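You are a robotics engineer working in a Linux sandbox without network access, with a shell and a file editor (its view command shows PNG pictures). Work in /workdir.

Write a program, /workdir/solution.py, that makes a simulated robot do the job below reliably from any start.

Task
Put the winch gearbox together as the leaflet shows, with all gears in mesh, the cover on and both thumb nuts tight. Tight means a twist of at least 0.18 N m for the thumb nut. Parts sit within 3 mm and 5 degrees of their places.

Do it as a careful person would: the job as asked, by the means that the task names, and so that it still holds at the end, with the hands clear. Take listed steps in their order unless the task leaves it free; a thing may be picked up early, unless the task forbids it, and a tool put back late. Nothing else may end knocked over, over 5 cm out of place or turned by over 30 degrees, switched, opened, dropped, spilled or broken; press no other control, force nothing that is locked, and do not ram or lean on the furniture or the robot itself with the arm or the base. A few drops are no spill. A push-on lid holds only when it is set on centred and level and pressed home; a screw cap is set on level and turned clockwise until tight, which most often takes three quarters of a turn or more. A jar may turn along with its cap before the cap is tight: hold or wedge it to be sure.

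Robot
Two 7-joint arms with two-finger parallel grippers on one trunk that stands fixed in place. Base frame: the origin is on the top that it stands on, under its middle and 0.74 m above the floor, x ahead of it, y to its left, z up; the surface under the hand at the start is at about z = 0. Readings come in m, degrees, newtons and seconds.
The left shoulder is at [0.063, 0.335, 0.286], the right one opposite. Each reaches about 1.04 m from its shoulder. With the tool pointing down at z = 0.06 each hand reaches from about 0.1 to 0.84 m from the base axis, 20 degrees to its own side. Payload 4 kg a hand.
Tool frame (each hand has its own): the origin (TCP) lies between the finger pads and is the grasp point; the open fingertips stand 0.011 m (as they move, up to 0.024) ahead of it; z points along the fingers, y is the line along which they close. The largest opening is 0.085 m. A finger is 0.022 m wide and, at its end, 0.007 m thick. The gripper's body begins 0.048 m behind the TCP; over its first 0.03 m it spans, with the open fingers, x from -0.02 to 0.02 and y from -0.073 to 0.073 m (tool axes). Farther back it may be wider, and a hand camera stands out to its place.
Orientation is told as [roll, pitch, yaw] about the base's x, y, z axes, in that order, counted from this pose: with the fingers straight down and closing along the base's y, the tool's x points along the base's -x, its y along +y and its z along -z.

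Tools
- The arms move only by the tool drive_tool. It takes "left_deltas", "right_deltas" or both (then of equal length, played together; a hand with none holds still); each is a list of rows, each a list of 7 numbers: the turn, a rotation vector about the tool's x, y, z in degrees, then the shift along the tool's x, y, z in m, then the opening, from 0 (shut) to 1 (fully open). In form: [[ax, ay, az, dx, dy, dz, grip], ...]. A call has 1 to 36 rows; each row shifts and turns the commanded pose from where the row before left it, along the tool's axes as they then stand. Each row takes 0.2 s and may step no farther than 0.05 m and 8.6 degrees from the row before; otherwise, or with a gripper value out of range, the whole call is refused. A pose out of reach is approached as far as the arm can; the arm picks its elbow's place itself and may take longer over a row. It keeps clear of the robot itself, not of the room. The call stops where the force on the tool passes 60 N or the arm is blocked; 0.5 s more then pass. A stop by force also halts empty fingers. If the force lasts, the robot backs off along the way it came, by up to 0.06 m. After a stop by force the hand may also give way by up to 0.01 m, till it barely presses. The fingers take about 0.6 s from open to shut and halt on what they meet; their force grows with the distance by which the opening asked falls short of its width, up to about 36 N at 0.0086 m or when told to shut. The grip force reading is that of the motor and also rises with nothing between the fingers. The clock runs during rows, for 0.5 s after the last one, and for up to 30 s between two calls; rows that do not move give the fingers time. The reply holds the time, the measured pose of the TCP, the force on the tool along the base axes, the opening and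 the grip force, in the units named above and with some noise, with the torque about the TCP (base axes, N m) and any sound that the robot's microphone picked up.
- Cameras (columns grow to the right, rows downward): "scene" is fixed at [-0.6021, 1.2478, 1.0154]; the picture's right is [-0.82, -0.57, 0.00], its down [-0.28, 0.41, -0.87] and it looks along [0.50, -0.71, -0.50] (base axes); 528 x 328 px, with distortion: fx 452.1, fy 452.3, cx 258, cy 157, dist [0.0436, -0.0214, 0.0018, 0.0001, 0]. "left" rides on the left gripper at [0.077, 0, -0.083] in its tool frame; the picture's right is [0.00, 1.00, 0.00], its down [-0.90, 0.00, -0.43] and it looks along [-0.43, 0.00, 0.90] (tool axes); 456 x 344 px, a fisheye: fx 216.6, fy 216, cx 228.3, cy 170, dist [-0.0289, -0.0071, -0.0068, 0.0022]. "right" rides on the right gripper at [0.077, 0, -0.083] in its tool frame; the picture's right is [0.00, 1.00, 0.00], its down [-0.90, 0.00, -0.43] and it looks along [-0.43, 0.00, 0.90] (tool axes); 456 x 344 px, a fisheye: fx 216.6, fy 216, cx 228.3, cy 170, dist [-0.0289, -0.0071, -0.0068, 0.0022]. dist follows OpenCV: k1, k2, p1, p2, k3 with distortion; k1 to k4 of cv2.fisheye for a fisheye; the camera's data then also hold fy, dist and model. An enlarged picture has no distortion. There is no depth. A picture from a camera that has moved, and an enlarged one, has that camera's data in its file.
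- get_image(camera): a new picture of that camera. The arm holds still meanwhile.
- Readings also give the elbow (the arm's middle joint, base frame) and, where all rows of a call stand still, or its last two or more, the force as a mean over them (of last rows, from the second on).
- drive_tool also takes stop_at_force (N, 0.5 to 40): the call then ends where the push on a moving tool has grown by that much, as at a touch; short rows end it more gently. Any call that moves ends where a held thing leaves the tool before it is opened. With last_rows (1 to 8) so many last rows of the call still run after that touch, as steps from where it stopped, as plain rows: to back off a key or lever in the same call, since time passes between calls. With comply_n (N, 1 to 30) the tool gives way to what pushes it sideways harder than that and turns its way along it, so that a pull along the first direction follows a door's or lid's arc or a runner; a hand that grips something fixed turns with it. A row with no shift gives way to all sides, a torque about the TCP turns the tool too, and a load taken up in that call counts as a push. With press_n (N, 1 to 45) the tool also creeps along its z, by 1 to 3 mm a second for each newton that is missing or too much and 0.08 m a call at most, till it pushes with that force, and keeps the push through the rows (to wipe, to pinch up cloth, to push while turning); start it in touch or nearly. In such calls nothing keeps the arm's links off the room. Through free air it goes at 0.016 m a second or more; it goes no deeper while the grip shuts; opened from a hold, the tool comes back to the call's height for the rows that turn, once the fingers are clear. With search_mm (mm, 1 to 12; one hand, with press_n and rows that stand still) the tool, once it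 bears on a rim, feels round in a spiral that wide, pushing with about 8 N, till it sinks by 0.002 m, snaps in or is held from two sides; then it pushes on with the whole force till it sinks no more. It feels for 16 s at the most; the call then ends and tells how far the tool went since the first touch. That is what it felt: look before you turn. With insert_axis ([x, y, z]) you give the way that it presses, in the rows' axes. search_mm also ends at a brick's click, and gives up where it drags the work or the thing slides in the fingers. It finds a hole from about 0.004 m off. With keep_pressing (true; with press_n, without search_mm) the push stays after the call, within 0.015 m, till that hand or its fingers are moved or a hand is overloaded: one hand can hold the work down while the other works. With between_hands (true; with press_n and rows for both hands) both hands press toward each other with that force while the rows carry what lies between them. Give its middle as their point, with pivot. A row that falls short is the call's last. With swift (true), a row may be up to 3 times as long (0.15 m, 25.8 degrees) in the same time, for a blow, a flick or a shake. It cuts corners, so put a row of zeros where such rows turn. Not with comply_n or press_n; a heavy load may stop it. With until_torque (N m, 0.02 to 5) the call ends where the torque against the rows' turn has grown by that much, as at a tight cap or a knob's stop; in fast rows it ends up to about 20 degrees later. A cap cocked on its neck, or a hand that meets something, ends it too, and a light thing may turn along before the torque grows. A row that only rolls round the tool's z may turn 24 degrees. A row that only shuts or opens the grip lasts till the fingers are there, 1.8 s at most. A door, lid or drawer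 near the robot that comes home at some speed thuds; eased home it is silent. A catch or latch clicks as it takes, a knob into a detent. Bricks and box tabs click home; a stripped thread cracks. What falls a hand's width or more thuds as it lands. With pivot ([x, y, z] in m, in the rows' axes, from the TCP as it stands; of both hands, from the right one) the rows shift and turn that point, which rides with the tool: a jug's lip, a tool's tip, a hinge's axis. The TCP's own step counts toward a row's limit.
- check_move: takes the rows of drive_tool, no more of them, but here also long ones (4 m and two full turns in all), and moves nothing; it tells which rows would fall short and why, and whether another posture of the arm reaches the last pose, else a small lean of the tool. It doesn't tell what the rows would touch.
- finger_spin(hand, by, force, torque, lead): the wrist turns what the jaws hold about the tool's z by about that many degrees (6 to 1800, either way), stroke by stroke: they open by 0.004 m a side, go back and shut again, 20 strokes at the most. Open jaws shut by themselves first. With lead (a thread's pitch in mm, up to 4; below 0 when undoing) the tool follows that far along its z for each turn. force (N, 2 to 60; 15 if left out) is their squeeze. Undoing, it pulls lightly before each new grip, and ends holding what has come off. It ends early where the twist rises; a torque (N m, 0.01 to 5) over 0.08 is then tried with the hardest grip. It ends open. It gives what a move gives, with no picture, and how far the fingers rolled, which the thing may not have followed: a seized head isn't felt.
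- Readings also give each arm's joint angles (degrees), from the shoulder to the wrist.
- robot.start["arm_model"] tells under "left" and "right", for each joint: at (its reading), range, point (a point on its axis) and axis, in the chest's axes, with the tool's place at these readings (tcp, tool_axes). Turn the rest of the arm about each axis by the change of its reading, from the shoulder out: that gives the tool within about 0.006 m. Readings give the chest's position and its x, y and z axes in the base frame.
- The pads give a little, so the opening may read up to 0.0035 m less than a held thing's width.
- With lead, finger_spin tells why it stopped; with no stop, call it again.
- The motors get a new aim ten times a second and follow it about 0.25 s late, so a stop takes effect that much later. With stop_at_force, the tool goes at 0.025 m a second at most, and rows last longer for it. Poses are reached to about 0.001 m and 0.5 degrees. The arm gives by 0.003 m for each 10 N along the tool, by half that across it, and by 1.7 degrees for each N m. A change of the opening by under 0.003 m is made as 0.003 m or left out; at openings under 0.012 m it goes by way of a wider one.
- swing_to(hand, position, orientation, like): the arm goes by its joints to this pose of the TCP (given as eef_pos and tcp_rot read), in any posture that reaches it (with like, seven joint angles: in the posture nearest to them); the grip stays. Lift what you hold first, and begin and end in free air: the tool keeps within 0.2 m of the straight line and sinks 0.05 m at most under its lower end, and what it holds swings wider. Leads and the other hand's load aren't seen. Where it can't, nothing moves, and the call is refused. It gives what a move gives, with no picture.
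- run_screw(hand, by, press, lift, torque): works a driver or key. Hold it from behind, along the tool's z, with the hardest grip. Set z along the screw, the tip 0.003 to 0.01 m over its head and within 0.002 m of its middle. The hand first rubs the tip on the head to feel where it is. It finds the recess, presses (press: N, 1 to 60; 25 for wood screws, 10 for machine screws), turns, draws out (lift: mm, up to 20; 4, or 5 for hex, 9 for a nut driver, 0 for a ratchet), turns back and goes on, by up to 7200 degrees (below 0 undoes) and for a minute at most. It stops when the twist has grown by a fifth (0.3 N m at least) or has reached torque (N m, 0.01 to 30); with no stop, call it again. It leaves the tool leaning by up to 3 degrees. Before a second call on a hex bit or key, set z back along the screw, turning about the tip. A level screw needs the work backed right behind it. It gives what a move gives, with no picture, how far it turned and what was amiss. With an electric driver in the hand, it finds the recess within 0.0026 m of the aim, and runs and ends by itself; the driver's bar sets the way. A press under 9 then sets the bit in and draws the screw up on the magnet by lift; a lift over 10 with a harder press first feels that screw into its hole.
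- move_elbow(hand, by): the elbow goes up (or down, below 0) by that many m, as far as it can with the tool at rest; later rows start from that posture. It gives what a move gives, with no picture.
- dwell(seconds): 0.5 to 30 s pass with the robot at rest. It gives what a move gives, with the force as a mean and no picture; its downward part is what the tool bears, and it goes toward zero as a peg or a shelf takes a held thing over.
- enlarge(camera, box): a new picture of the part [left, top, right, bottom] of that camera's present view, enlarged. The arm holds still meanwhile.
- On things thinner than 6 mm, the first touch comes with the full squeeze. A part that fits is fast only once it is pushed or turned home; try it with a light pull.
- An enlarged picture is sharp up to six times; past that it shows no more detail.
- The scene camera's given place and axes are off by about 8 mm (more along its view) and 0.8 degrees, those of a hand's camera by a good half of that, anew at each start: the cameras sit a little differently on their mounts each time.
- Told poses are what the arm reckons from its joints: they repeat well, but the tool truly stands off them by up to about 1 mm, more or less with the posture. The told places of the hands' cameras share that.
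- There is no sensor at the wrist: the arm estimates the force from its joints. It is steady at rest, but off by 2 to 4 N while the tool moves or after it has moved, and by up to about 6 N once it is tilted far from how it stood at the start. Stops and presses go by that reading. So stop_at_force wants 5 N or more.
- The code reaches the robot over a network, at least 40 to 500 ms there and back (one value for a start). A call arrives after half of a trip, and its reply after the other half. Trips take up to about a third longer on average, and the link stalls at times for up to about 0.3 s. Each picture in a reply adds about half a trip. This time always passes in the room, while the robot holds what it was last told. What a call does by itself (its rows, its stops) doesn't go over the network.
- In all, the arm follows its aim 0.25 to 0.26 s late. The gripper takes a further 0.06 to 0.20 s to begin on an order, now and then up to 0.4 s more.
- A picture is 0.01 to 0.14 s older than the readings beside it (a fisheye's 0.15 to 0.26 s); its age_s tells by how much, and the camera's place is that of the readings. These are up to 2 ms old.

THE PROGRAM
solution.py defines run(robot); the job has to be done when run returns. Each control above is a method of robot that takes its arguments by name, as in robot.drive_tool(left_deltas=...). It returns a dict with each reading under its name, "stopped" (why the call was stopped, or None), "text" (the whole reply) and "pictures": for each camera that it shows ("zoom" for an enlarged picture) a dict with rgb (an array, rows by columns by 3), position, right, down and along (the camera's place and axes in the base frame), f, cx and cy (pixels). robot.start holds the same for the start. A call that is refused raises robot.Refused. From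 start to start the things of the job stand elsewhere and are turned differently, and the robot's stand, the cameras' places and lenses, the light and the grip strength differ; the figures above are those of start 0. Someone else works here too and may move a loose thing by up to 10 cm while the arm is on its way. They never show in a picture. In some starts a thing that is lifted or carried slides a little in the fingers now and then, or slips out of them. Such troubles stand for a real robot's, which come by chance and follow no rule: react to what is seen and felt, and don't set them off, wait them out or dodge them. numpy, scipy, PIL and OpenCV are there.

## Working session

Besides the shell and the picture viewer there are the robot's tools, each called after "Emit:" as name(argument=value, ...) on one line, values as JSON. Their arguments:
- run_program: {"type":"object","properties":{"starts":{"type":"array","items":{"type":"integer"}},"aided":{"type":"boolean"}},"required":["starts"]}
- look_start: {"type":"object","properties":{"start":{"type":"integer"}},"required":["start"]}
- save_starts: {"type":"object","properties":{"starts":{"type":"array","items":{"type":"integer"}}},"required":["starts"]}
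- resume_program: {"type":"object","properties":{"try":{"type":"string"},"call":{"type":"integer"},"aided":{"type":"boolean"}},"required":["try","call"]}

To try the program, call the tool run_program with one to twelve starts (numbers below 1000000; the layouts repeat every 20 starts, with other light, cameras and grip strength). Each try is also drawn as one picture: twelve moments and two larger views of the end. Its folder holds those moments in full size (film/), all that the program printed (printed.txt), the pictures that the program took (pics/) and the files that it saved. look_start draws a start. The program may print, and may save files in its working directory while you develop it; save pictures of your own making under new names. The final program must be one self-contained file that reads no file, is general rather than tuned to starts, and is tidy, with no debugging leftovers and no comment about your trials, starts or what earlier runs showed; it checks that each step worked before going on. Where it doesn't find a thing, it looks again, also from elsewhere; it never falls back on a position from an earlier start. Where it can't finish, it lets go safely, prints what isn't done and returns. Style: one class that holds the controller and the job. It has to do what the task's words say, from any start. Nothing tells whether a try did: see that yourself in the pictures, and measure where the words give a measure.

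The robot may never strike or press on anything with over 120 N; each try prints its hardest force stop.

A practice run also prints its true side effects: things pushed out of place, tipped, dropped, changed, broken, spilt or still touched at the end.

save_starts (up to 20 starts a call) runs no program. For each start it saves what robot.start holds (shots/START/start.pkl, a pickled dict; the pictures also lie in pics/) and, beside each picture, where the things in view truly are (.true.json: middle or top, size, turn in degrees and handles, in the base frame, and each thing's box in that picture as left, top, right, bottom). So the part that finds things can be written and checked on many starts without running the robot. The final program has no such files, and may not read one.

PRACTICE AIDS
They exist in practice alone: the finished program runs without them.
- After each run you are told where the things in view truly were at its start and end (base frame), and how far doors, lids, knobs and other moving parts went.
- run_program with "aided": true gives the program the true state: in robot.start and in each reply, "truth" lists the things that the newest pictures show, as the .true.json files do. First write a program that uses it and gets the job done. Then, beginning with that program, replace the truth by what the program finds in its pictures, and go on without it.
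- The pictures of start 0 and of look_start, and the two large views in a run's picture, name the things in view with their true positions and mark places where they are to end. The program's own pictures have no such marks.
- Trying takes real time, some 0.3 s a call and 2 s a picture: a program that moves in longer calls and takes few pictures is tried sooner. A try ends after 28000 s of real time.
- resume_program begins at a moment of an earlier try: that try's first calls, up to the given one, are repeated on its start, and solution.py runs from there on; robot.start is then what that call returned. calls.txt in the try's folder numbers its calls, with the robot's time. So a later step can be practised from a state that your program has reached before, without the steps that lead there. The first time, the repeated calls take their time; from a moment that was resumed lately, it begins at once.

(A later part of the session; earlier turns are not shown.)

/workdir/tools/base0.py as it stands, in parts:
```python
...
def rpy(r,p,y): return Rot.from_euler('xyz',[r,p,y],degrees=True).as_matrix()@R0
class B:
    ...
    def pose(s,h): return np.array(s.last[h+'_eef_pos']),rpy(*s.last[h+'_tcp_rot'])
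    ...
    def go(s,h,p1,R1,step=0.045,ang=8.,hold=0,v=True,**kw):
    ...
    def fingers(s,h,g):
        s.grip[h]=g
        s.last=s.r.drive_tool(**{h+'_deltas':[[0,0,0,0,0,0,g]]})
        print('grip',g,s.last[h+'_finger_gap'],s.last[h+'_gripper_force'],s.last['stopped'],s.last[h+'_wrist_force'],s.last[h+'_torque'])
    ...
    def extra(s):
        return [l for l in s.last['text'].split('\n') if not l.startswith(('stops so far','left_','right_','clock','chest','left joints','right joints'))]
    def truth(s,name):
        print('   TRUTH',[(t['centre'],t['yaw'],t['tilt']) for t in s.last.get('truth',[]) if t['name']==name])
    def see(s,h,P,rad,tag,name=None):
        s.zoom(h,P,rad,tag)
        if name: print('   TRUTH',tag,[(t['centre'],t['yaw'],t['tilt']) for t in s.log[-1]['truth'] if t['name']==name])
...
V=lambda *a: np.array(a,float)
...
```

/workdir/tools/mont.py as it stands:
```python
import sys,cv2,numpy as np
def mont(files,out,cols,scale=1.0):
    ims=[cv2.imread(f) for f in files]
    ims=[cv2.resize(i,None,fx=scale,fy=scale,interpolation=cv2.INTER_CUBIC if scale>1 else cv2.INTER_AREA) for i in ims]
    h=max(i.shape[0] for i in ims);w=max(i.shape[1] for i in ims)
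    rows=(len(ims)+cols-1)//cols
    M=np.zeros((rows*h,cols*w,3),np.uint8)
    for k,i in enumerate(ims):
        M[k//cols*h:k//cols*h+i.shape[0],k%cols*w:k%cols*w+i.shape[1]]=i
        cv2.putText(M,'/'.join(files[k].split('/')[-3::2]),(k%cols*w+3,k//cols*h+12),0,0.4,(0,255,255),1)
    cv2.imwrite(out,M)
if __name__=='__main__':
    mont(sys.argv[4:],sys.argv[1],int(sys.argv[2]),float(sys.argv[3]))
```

View /workdir/tmp/a.png

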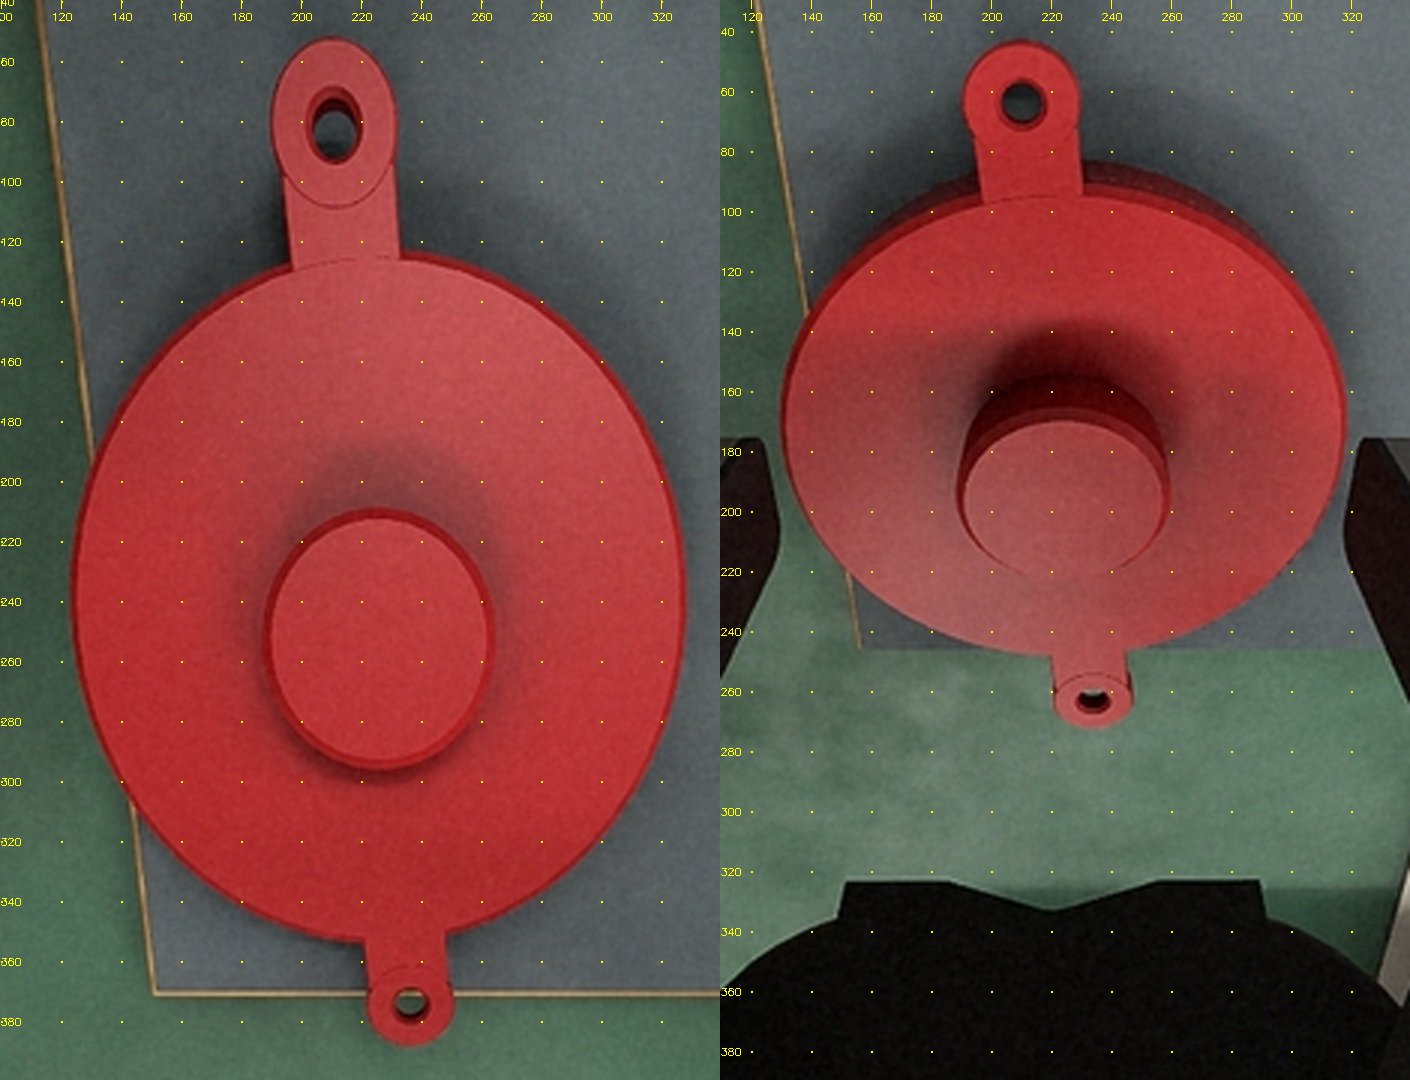

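```bash
cd /workdir; cat tools/base0.py > solution.py; cat >> solution.py <<'E'
def job(b,robot):
    b.extra=lambda: [x[:200] for x in B.extra(b)]
    C=V(0.342,-0.1,0); RL=rpy(0,0,90); RR=rpy(0,0,-90); h='right'
    P=V(0.365,-0.41,0); R=rpy(0,0,-175); b.grip[h]=0.7
    b.go(h,b.cmd[h][0]*[1,1,0]+[0,0,0.16],RR)
    b.go(h,P+[0,0,0.16],R)
    b.go(h,P+[0,0,0.08],R,hold=2); b.see(h,P+[0,0,0.03],0.1,'cover','gear cover')
    b.go(h,P+[0,0,0.055],R,step=0.005,stop_at_force=10)
    b.fingers(h,0)
    b.go(h,P+[0,0,0.15],R,step=0.02,hold=3); b.see(h,P+[0,0,0.125],0.1,'coverheld','gear cover')
    b.go(h,C+[0,0,0.15],RR,step=0.03)
    b.go(h,C+[0,0,0.125],RR,step=0.03,hold=2); b.see(h,C+[0,0,0.1],0.1,'coverover','gear cover'); b.see(h,C+[0,0.0775,0.1],0.025,'ear')
    b.go(h,C+[0,0,0.097],RR,step=0.003,stop_at_force=10); b.see(h,C+[0,0,0.08],0.1,'coverin','gear cover')
    b.fingers(h,0.65)
    b.go(h,C+[0,0,0.16],RR,step=0.02,hold=2); b.see(h,C+[0,0,0.08],0.1,'coverdone','gear cover')
    b.go(h,[0.42,-0.45,0.3],rpy(0,0,-120))
    h='left'; R=RL
    for P,sg in ((V(0.163,-0.15,0),-1),(V(0.181,-0.223,0.012),1)):
        b.grip[h]=0.5
        b.go(h,b.cmd[h][0]*[1,1,0]+[0,0,0.2],R)
        b.go(h,P+[0,0,0.17],R)
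        b.go(h,P+[0,0,0.05],R,hold=2); b.see(h,P+[0,0,0.01],0.025,'nut','thumb nut')
        b.go(h,P+[0,0,0.028],R,step=0.005,stop_at_force=10)
        b.fingers(h,0)
        b.go(h,P*[1,1,0]+[0,0,0.14],R,step=0.02,hold=3); b.see(h,P*[1,1,0]+[0,0,0.122],0.025,'nutheld','thumb nut')
        T=C+[0,sg*0.0775,0]
        b.go(h,T+[0,0,0.14],R,step=0.03)
        b.go(h,T+[0,0,0.125],R,step=0.03,hold=2); b.see(h,T+[0,0,0.1],0.04,'nutover','thumb nut')
        b.go(h,T+[0,0,0.105],R,step=0.002,stop_at_force=6); b.see(h,T+[0,0,0.09],0.04,'nuton','thumb nut')
        for k in range(6):
            t=time.time()
            b.last=robot.finger_spin(hand=h,by=1800 if k else 360,force=15,torque=0.25,lead=1.0)
            print(round(time.time()-t),b.last['clock'],b.last[h+'_eef_pos'],b.last[h+'_tcp_rot'],b.last[h+'_finger_gap'],b.last[h+'_wrist_force'],b.last['stopped'],B.extra(b)); b.truth('thumb nut')
            if k==0: print(b.last.keys())
            if k>0 and (b.last['stopped'] or 'tight' in b.last['text'] or 'twist' in b.last['text']): break
        b.cmd[h]=b.pose(h); b.grip[h]=0.45
        b.go(h,b.pose(h)[0]+[0,0,0.04],b.pose(h)[1],hold=2); b.see(h,T+[0,0,0.08],0.03,'nutdone','thumb nut')
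        return
E
```

```text
(no output)
```

Emit:
resume_program(try="runs/009_start1", call=90, aided=true)

```text
start 1: the program ran to its end; ended at 209 s after 37 calls; force stops 0; side effects: none; picture: runs/010_start1/film.png
truly, at the start (base frame, m): ring gear middle [0.357, 0.1, 0.02], turned -76.0 degrees; sun gear middle [0.183, -0.007, 0.026], turned 172.0 degrees; planet gear middle [0.393, 0.243, 0.026], turned -179.0 degrees; planet gear middle [0.251, 0.25, 0.026], turned -31.0 degrees; planet gear middle [0.201, 0.176, 0.026], turned 95.0 degrees; gear cover middle [0.365, -0.41, 0.029], turned -175.0 degrees; thumb nut middle [0.163, -0.15, 0.008], turned -63.0 degrees; thumb nut middle [0.181, -0.223, 0.02], turned 168.0 degrees; winch leaflet middle [0.572, -0.077, 0.133], turned -89.0 degrees; winch gear case middle [0.342, -0.1, 0.051], turned -90.0 degrees; winch board middle [0.312, -0.1, 0.006], turned -90.0 degrees; ignition coil box middle [0.302, 0.375, 0.028], turned -84.0 degrees; disc sander plug middle [0.8, 0.042, 0.2], turned 180.0 degrees; brake cylinder middle [0.202, 0.37, 0.023], turned -102.0 degrees; disc sander cord middle [0.847, 0.074, 0.148]
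truly, at the end (base frame, m): ring gear middle [0.342, -0.101, 0.048], turned -81.0 degrees; planet gear middle [0.325, -0.07, 0.054], turned 107.0 degrees; gear cover middle [0.342, -0.101, 0.074], turned -90.0 degrees; thumb nut middle [0.342, -0.177, 0.089], turned 138.0 degrees; thumb nut middle [0.181, -0.223, 0.02], turned 168.0 degrees; winch gear case middle [0.342, -0.1, 0.051], turned -90.0 degrees; winch board middle [0.312, -0.1, 0.006], turned -90.0 degrees; winch leaflet middle [0.572, -0.077, 0.133], turned -89.0 degrees; red tape gun middle [0.315, -0.575, 0.029], turned 0.0 degrees
9] [0.3 0.1 0.1] F [-2.0, 0.8, 2.2] t 153.0 0.044 [ 28  26 -14 119  10  36  41] []
   TRUTH coverin [([0.342, -0.101, 0.074], -90.0, 0)]
grip 0.65 0.0552 0.0 None [0.9, -0.1, -1.7] [0.07, 0.04, -0.12]
go right [ 0.342 -0.1    0.16 ] err mm [-0.1  0.1 -3.2] [-0.2 -0.2  0.1] F [0.0, -0.9, -0.6] t 157.7 0.0552 [ 27  20 -16 114   8  46  43] []
   TRUTH coverdone [([0.342, -0.101, 0.074], -90.0, 0)]
   TRUTH nut [([0.163, -0.15, 0.008], -63.0, 0), ([0.181, -0.223, 0.02], 168.0, 0)]
go left [ 0.163 -0.15   0.028] err mm [ 1.5 -0.5  6. ] [ 0.1 -0.1  0.2] F [-1.5, 0.8, -0.5] t 172.4 0.0424 [ 62  48 -25  96  27  43 -11] ["stopped in row 5 (left hand): the force on the tool changed by as much as was asked; the commanded pose now lies on the row's line, as far along as the tool got"]
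grip 0 0.0268 34.8 None [-2.8, 1.5, 1.2] [-0.41, -0.18, -0.25]
   TRUTH nutheld [([0.163, -0.149, 0.112], -63.0, 1), ([0.181, -0.223, 0.02], 168.0, 0)]
   TRUTH nutover [([0.342, -0.177, 0.096], -63.0, 1), ([0.181, -0.223, 0.02], 168.0, 0)]
go left [ 0.342  -0.1775  0.105 ] err mm [-0.2 -0.3 12.7] [-0.  -0.1 -0.1] F [-0.8, 1.8, -1.6] t 183.0 0.0268 [ 47  50 -28  71  23  64  14] ["stopped in row 7 (left hand): the force on the tool changed by as much as was asked; the commanded pose now lies on the row's line, as far along as the tool got"]
   TRUTH nuton [([0.342, -0.177, 0.089], -63.0, 0), ([0.181, -0.223, 0.02], 168.0, 0)]
259 205.1 [0.3422, -0.1772, 0.1206] [0.2, -0.2, 109.7] 0.0 [-2.9, 0.8, -3.1] the grip shut on nothing ['fingers rolled: 160.0', 'strokes: 2', 'stopped: the grip shut on nothing']
   TRUTH [([0.342, -0.177, 0.089], 138.0, 0), ([0.181, -0.223, 0.02], 168.0, 0)]
dict_keys(['stopped', 'text', 'clock', 'left_eef_pos', 'left_tcp_rot', 'left_wrist_force', 'left_mean force', 'left_torque', 'left_finger_gap', 'left_gripper_force', 'left_joint angles', 'left_elbow', 'right_eef_pos', 'right_tcp_rot', 'right_wrist_force', 'right_mean force', 'right_torque', 'right_finger_gap', 'right_gripper_force', 'right_joint angles', 'right_elbow', 'chest position', 'chest axes', 'fingers rolled', 'strokes', 'truth', 'pictures'])
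36 207.3 [0.3423, -0.1772, 0.1206] [0.2, -0.1, 109.7] 0.0 [-2.6, 0.4, -3.6] the jaws are shut, and hold nothing ['fingers rolled: 0.0', 'strokes: 0', 'stopped: the jaws are shut, and hold nothing']
   TRUTH [([0.342, -0.177, 0.089], 138.0, 0), ([0.181, -0.223, 0.02], 168.0, 0)]
   TRUTH nutdone [([0.342, -0.177, 0.089], 138.0, 0), ([0.181, -0.223, 0.02], 168.0, 0)]
```

```bash
cd /workdir; cut -c1-330 runs/010_start1/printed.txt | head -16; F=(runs/010_start1/pics/*zoom.png); python3 tools/mont.py tmp/a.png 5 0.8 ${F[@]: -10}
```

```text
   TRUTH cover [([0.365, -0.41, 0.029], -175.0, 0)]
go right [ 0.365 -0.41   0.055] err mm [ 1.4 -0.1  0. ] [ 0.11 -0.09  0.4 ] F [1.9, 0.0, -0.4] t 139.7 0.0596 [-10  28   7 130  -9  22  30] []
grip 0 0.044 34.8 None [2.1, -0.3, 0.3] [0.01, 0.03, -0.14]
   TRUTH coverheld [([0.364, -0.411, 0.124], -175.0, 0)]
   TRUTH coverover [([0.343, -0.102, 0.099], -90.0, 0)]
go right [ 0.342 -0.1    0.097] err mm [-0.2  0.3  2.9] [0.3 0.1 0.1] F [-2.0, 0.8, 2.2] t 153.0 0.044 [ 28  26 -14 119  10  36  41] []
   TRUTH coverin [([0.342, -0.101, 0.074], -90.0, 0)]
grip 0.65 0.0552 0.0 None [0.9, -0.1, -1.7] [0.07, 0.04, -0.12]
go right [ 0.342 -0.1    0.16 ] err mm [-0.1  0.1 -3.2] [-0.2 -0.2  0.1] F [0.0, -0.9, -0.6] t 157.7 0.0552 [ 27  20 -16 114   8  46  43] []
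   TRUTH coverdone [([0.342, -0.101, 0.074], -90.0, 0)]
   TRUTH nut [([0.163, -0.15, 0.008], -63.0, 0), ([0.181, -0.223, 0.02], 168.0, 0)]
go left [ 0.163 -0.15   0.028] err mm [ 1.5 -0.5  6. ] [ 0.1 -0.1  0.2] F [-1.5, 0.8, -0.5] t 172.4 0.0424 [ 62  48 -25  96  27  43 -11] ["stopped in row 5 (left hand): the force on the tool changed by as much as was asked; the commanded pose now lies on the row's line, as far along as the tool got"]
grip 0 0.0268 34.8 None [-2.8, 1.5, 1.2] [-0.41, -0.18, -0.25]
   TRUTH nutheld [([0.163, -0.149, 0.112], -63.0, 1), ([0.181, -0.223, 0.02], 168.0, 0)]
   TRUTH nutover [([0.342, -0.177, 0.096], -63.0, 1), ([0.181, -0.223, 0.02], 168.0, 0)]
go left [ 0.342  -0.1775  0.105 ] err mm [-0.2 -0.3 12.7] [-0.  -0.1 -0.1] F [-0.8, 1.8, -1.6] t 183.0 0.0268 [ 47  50 -28  71  23  64  14] ["stopped in row 7 (left hand): the force on the tool changed by as much as was asked; the commanded pose now lies on the row's line, as far along as the tool got"]
```

View /workdir/tmp/a.png

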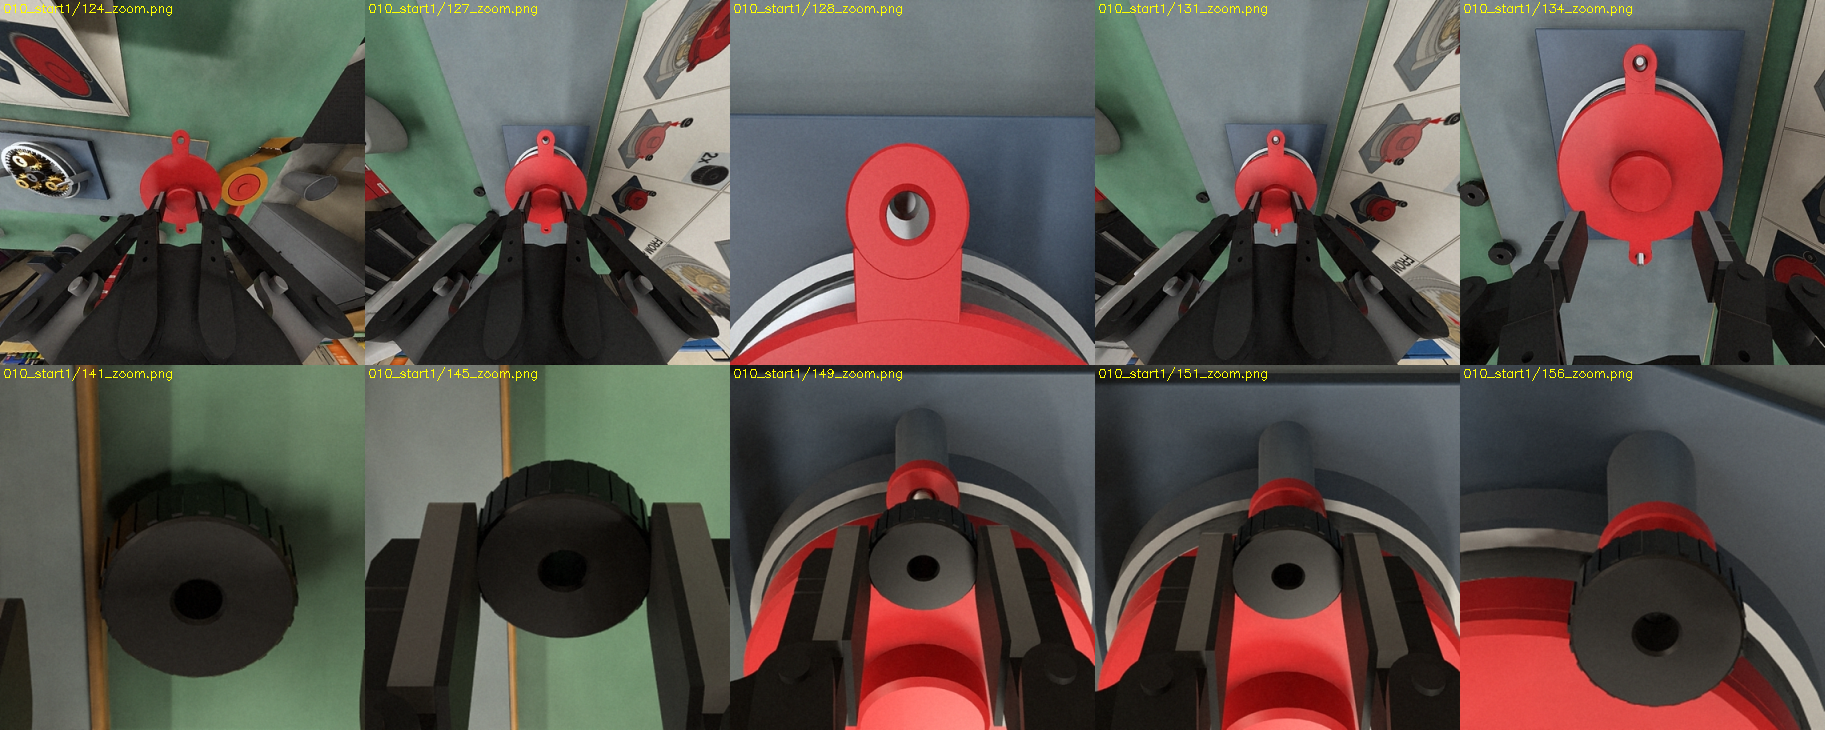

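```bash
cd /workdir; tail -12 runs/010_start1/calls.txt; cat tools/base0.py > solution.py; cat >> solution.py <<'E'
def job(b,robot):
    h='left'; T=V(0.342,-0.1775,0)
    def d(tag,rows,**kw):
        t=time.time(); c=b.last['clock']; b.last=l=robot.drive_tool(left_deltas=rows,**kw)
        print(tag,'real %.1f sim %.1f'%(time.time()-t,l['clock']-c),l[h+'_eef_pos'],l[h+'_tcp_rot'],l[h+'_finger_gap'],l[h+'_wrist_force'],l[h+'_torque'],l[h+'_joint angles'][6],[x[:100] for x in b.extra()],[(t['centre'],t['yaw'],t['tilt']) for t in l['truth'] if t['name']=='thumb nut'][:1])
    d('open',[[0,0,0,0,0,0,0.42]]); b.grip[h]=0.42
    b.go(h,T+[0,0,0.111],rpy(0,0,90),hold=2)
    d('back',[[0,0,-24,0,0,0,0.42]]*6)
    for k in range(2):
        d('shut',[[0,0,0,0,0,0,0.28]])
        d('turn',[[0,0,24,0,0,0,0.28]]*12,until_torque=0.25)
        d('open',[[0,0,0,0,0,0,0.42]])
        d('back',[[0,0,-24,0,0,0,0.42]]*12+[[0,0,0,0,0,0.0008,0.42]])
    d('mid',[[0,0,24,0,0,0,0.42]]*6)
    t=time.time(); c=b.last['clock']
    b.last=robot.finger_spin(hand=h,by=360,force=15,torque=0.25,lead=1.0)
    print(round(time.time()-t),b.last['clock']-c,b.last[h+'_eef_pos'],b.last[h+'_tcp_rot'],b.last[h+'_finger_gap'],b.last[h+'_wrist_force'],b.last['stopped'],B.extra(b)); b.truth('thumb nut')
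E
```

```text
116 173.8 s drive_tool
117 176.4 s drive_tool
118 176.7 s enlarge
119 179.0 s drive_tool
120 180.4 s drive_tool
121 180.7 s enlarge
122 183.0 s drive_tool
123 183.2 s enlarge
124 205.1 s finger_spin
125 207.3 s finger_spin
126 208.7 s drive_tool
127 208.9 s enlarge
```

Emit:
resume_program(try="runs/010_start1", call=123, aided=true)

```text
start 1: the program ran to its end; ended at 251 s after 15 calls; force stops 0; side effects: none; picture: runs/011_start1/film.png
truly, at the start (base frame, m): ring gear middle [0.357, 0.1, 0.02], turned -76.0 degrees; sun gear middle [0.183, -0.007, 0.026], turned 172.0 degrees; planet gear middle [0.393, 0.243, 0.026], turned -179.0 degrees; planet gear middle [0.251, 0.25, 0.026], turned -31.0 degrees; planet gear middle [0.201, 0.176, 0.026], turned 95.0 degrees; gear cover middle [0.365, -0.41, 0.029], turned -175.0 degrees; thumb nut middle [0.163, -0.15, 0.008], turned -63.0 degrees; thumb nut middle [0.181, -0.223, 0.02], turned 168.0 degrees; winch leaflet middle [0.572, -0.077, 0.133], turned -89.0 degrees; winch gear case middle [0.342, -0.1, 0.051], turned -90.0 degrees; winch board middle [0.312, -0.1, 0.006], turned -90.0 degrees; ignition coil box middle [0.302, 0.375, 0.028], turned -84.0 degrees; disc sander plug middle [0.8, 0.042, 0.2], turned 180.0 degrees; brake cylinder middle [0.202, 0.37, 0.023], turned -102.0 degrees; disc sander cord middle [0.847, 0.074, 0.148]
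truly, at the end (base frame, m): ring gear middle [0.343, -0.101, 0.048], turned -81.0 degrees; gear cover middle [0.342, -0.101, 0.074], turned -90.0 degrees; thumb nut middle [0.342, -0.177, 0.087], turned 81.0 degrees; thumb nut middle [0.181, -0.223, 0.02], turned 169.0 degrees; winch gear case middle [0.342, -0.1, 0.051], turned -90.0 degrees; winch board middle [0.312, -0.1, 0.006], turned -90.0 degrees; winch leaflet middle [0.572, -0.077, 0.133], turned -89.0 degrees; red tape gun middle [0.315, -0.575, 0.029], turned 0.0 degrees
open real 14.0 sim 2.2 [0.3415, -0.178, 0.1176] [-0.1, 0.0, 89.9] 0.0356 [-0.6, 1.9, -2.1] [-0.31, -0.13, -0.03] 13.5 [] [([0.342, -0.177, 0.089], -63.0, 0)]
back real 10.1 sim 2.5 [0.3417, -0.1771, 0.1107] [0.1, -0.3, -126.0] 0.0356 [-1.5, -0.3, -2.8] [0.03, -0.05, -0.14] -77.4 [] [([0.342, -0.177, 0.089], -63.0, 0)]
shut real 14.9 sim 1.3 [0.3419, -0.1769, 0.1117] [0.1, -0.3, -126.2] 0.0268 [-1.4, -0.3, -3.7] [0.18, -0.12, -0.04] -77.3 [] [([0.342, -0.177, 0.089], -63.0, 0)]
turn real 91.8 sim 4.9 [0.3421, -0.177, 0.1105] [-0.1, 0.3, -54.4] 0.0268 [-6.0, 2.2, -1.9] [-0.04, -0.27, -0.04] 139.6 [] [([0.342, -0.177, 0.089], 14.0, 0)]
open real 25.5 sim 1.6 [0.3423, -0.1772, 0.1106] [-0.1, 0.3, -54.3] 0.0356 [-0.6, -1.0, -2.1] [0.2, 0.02, -0.05] 139.6 [] [([0.342, -0.177, 0.089], 14.0, 0)]
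back real 18.1 sim 5.2 [0.3421, -0.1773, 0.1101] [0.0, -0.4, -125.7] 0.0356 [-2.4, 0.9, -2.7] [-0.13, -0.38, 0.05] -82.2 [] [([0.342, -0.177, 0.089], 14.0, 0)]
shut real 16.4 sim 1.3 [0.3419, -0.177, 0.1104] [0.0, -0.4, -125.8] 0.0264 [-2.5, 0.7, -2.9] [-0.07, -0.42, 0.01] -82.2 [] [([0.342, -0.177, 0.089], 14.0, 0)]
turn real 81.5 sim 5.0 [0.3415, -0.1762, 0.1092] [0.0, 0.2, -54.4] 0.0264 [-5.3, 4.1, -1.8] [-0.17, 0.02, -0.05] 136.9 [] [([0.342, -0.177, 0.088], 83.0, 0)]
open real 25.1 sim 2.0 [0.3419, -0.1763, 0.1094] [0.0, 0.2, -54.7] 0.0356 [-1.6, 2.7, -1.5] [-0.45, -0.23, -0.03] 137.3 [] [([0.342, -0.177, 0.088], 82.0, 0)]
back real 12.1 sim 5.3 [0.3422, -0.1773, 0.1096] [0.1, -0.2, -126.2] 0.0356 [-0.3, 0.0, -2.5] [-0.01, -0.01, -0.06] -82.0 [] [([0.342, -0.177, 0.088], 82.0, 0)]
mid real 7.1 sim 2.6 [0.3427, -0.1772, 0.1092] [0.0, 0.1, 89.8] 0.0356 [-1.7, 0.3, -2.5] [-0.09, -0.33, 0.03] 6.2 [] [([0.342, -0.177, 0.088], 82.0, 0)]
416 32.29999999999998 [0.3422, -0.1768, 0.1085] [0.5, 0.6, 90.1] 0.0404 [-2.6, 1.3, -3.7] None ['fingers rolled: 360.0', 'strokes: 4']
   TRUTH [([0.342, -0.177, 0.087], 81.0, 0), ([0.181, -0.223, 0.02], 169.0, 0)]
```

```bash
cd /workdir; cut -c1-330 runs/011_start1/printed.txt | head -6
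```

```text
open real 14.0 sim 2.2 [0.3415, -0.178, 0.1176] [-0.1, 0.0, 89.9] 0.0356 [-0.6, 1.9, -2.1] [-0.31, -0.13, -0.03] 13.5 [] [([0.342, -0.177, 0.089], -63.0, 0)]
back real 10.1 sim 2.5 [0.3417, -0.1771, 0.1107] [0.1, -0.3, -126.0] 0.0356 [-1.5, -0.3, -2.8] [0.03, -0.05, -0.14] -77.4 [] [([0.342, -0.177, 0.089], -63.0, 0)]
shut real 14.9 sim 1.3 [0.3419, -0.1769, 0.1117] [0.1, -0.3, -126.2] 0.0268 [-1.4, -0.3, -3.7] [0.18, -0.12, -0.04] -77.3 [] [([0.342, -0.177, 0.089], -63.0, 0)]
turn real 91.8 sim 4.9 [0.3421, -0.177, 0.1105] [-0.1, 0.3, -54.4] 0.0268 [-6.0, 2.2, -1.9] [-0.04, -0.27, -0.04] 139.6 [] [([0.342, -0.177, 0.089], 14.0, 0)]
open real 25.5 sim 1.6 [0.3423, -0.1772, 0.1106] [-0.1, 0.3, -54.3] 0.0356 [-0.6, -1.0, -2.1] [0.2, 0.02, -0.05] 139.6 [] [([0.342, -0.177, 0.089], 14.0, 0)]
back real 18.1 sim 5.2 [0.3421, -0.1773, 0.1101] [0.0, -0.4, -125.7] 0.0356 [-2.4, 0.9, -2.7] [-0.13, -0.38, 0.05] -82.2 [] [([0.342, -0.177, 0.089], 14.0, 0)]
```

```bash
cd /workdir; tail -1 runs/011_start1/calls.txt; cat tools/base0.py > solution.py; cat >> solution.py <<'E'
def job(b,robot):
    h='left'; T=V(0.342,-0.1775,0)
    def d(tag,rows,**kw):
        t=time.time(); c=b.last['clock']; b.last=l=robot.drive_tool(left_deltas=rows,**kw)
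        print(tag,'real %.1f sim %.1f'%(time.time()-t,l['clock']-c),l[h+'_eef_pos'],l[h+'_tcp_rot'],l[h+'_finger_gap'],l[h+'_wrist_force'],l[h+'_torque'],np.round(l[h+'_joint angles']).astype(int),[x[:160] for x in b.extra()],[(t['centre'],t['yaw'],t['tilt']) for t in l['truth'] if t['name']=='thumb nut'][:1])
    b.grip[h]=0.40
    b.go(h,T+[0,0,0.1085],rpy(0,0,90))
    d('back',[[0,0,-24,0,0,0,0.40]]*8)
    for k in range(5):
        g=[0.30,0.28,0.28,0.28,0.28][k]
        d('turn',[[0,0,0,0,0,0,g]]+[[0,0,24,0,0,0.000067,g]]*16+[[0,0,0,0,0,0,0.40]],until_torque=0.25)
        if b.last['stopped']: break
        d('back',[[0,0,-24,0,0,0,0.40]]*16)
    d('hold',[[0,0,0,0,0,0,g]]*2)
E
```

```text
138 250.7 s finger_spin
```

Emit:
resume_program(try="runs/011_start1", call=138, aided=true)

```text
start 1: the program ran to its end; ended at 264 s after 6 calls; force stops 0; side effects: wg nut0 is still touched; picture: runs/012_start1/film.png
truly, at the start (base frame, m): ring gear middle [0.357, 0.1, 0.02], turned -76.0 degrees; sun gear middle [0.183, -0.007, 0.026], turned 172.0 degrees; planet gear middle [0.393, 0.243, 0.026], turned -179.0 degrees; planet gear middle [0.251, 0.25, 0.026], turned -31.0 degrees; planet gear middle [0.201, 0.176, 0.026], turned 95.0 degrees; gear cover middle [0.365, -0.41, 0.029], turned -175.0 degrees; thumb nut middle [0.163, -0.15, 0.008], turned -63.0 degrees; thumb nut middle [0.181, -0.223, 0.02], turned 168.0 degrees; winch leaflet middle [0.572, -0.077, 0.133], turned -89.0 degrees; winch gear case middle [0.342, -0.1, 0.051], turned -90.0 degrees; winch board middle [0.312, -0.1, 0.006], turned -90.0 degrees; ignition coil box middle [0.302, 0.375, 0.028], turned -84.0 degrees; disc sander plug middle [0.8, 0.042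, 0.2], turned 180.0 degrees; brake cylinder middle [0.202, 0.37, 0.023], turned -102.0 degrees; disc sander cord middle [0.847, 0.074, 0.148]
truly, at the end (base frame, m): ring gear middle [0.343, -0.101, 0.048], turned -81.0 degrees; gear cover middle [0.342, -0.101, 0.074], turned -90.0 degrees; thumb nut middle [0.342, -0.177, 0.086], turned -107.0 degrees; thumb nut middle [0.181, -0.223, 0.02], turned 169.0 degrees; winch gear case middle [0.342, -0.1, 0.051], turned -90.0 degrees; winch board middle [0.312, -0.1, 0.006], turned -90.0 degrees; winch leaflet middle [0.572, -0.077, 0.133], turned -89.0 degrees; red tape gun middle [0.315, -0.575, 0.029], turned 0.0 degrees
back real 18.6 sim 3.5 [0.3426, -0.1772, 0.1087] [0.2, 0.0, -78.0] 0.0344 [-1.2, 2.1, -1.8] [-0.38, -0.07, -0.07] [  88   57   57   74  -47   73 -132] [] [([0.342, -0.177, 0.087], 81.0, 0)]
turn real 128.7 sim 5.7 [0.3419, -0.1773, 0.1082] [0.0, -0.1, 72.4] 0.0268 [-3.5, 1.2, -1.5] [-0.15, -0.45, -0.16] [ 51  49 -19  72  16  62  36] ['stopped in row 10 (left hand): the held thing left the tool; the commanded pose is now the measured one'] [([0.342, -0.177, 0.086], -107.0, 0)]
hold real 23.6 sim 1.3 [0.3419, -0.1773, 0.1082] [0.0, -0.1, 72.4] 0.0268 [-3.1, 1.3, -3.0] [-0.17, -0.48, -0.13] [ 51  49 -19  72  16  62  36] [] [([0.342, -0.177, 0.086], -107.0, 0)]
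```

```bash
cd /workdir; cut -c1-330 runs/012_start1/printed.txt | head -3
```

```text
back real 18.6 sim 3.5 [0.3426, -0.1772, 0.1087] [0.2, 0.0, -78.0] 0.0344 [-1.2, 2.1, -1.8] [-0.38, -0.07, -0.07] [  88   57   57   74  -47   73 -132] [] [([0.342, -0.177, 0.087], 81.0, 0)]
turn real 128.7 sim 5.7 [0.3419, -0.1773, 0.1082] [0.0, -0.1, 72.4] 0.0268 [-3.5, 1.2, -1.5] [-0.15, -0.45, -0.16] [ 51  49 -19  72  16  62  36] ['stopped in row 10 (left hand): the held thing left the tool; the commanded pose is now the measured one'] [([0.342, -0.177, 0.086], -107.0, 0)]
hold real 23.6 sim 1.3 [0.3419, -0.1773, 0.1082] [0.0, -0.1, 72.4] 0.0268 [-3.1, 1.3, -3.0] [-0.17, -0.48, -0.13] [ 51  49 -19  72  16  62  36] [] [([0.342, -0.177, 0.086], -107.0, 0)]
```

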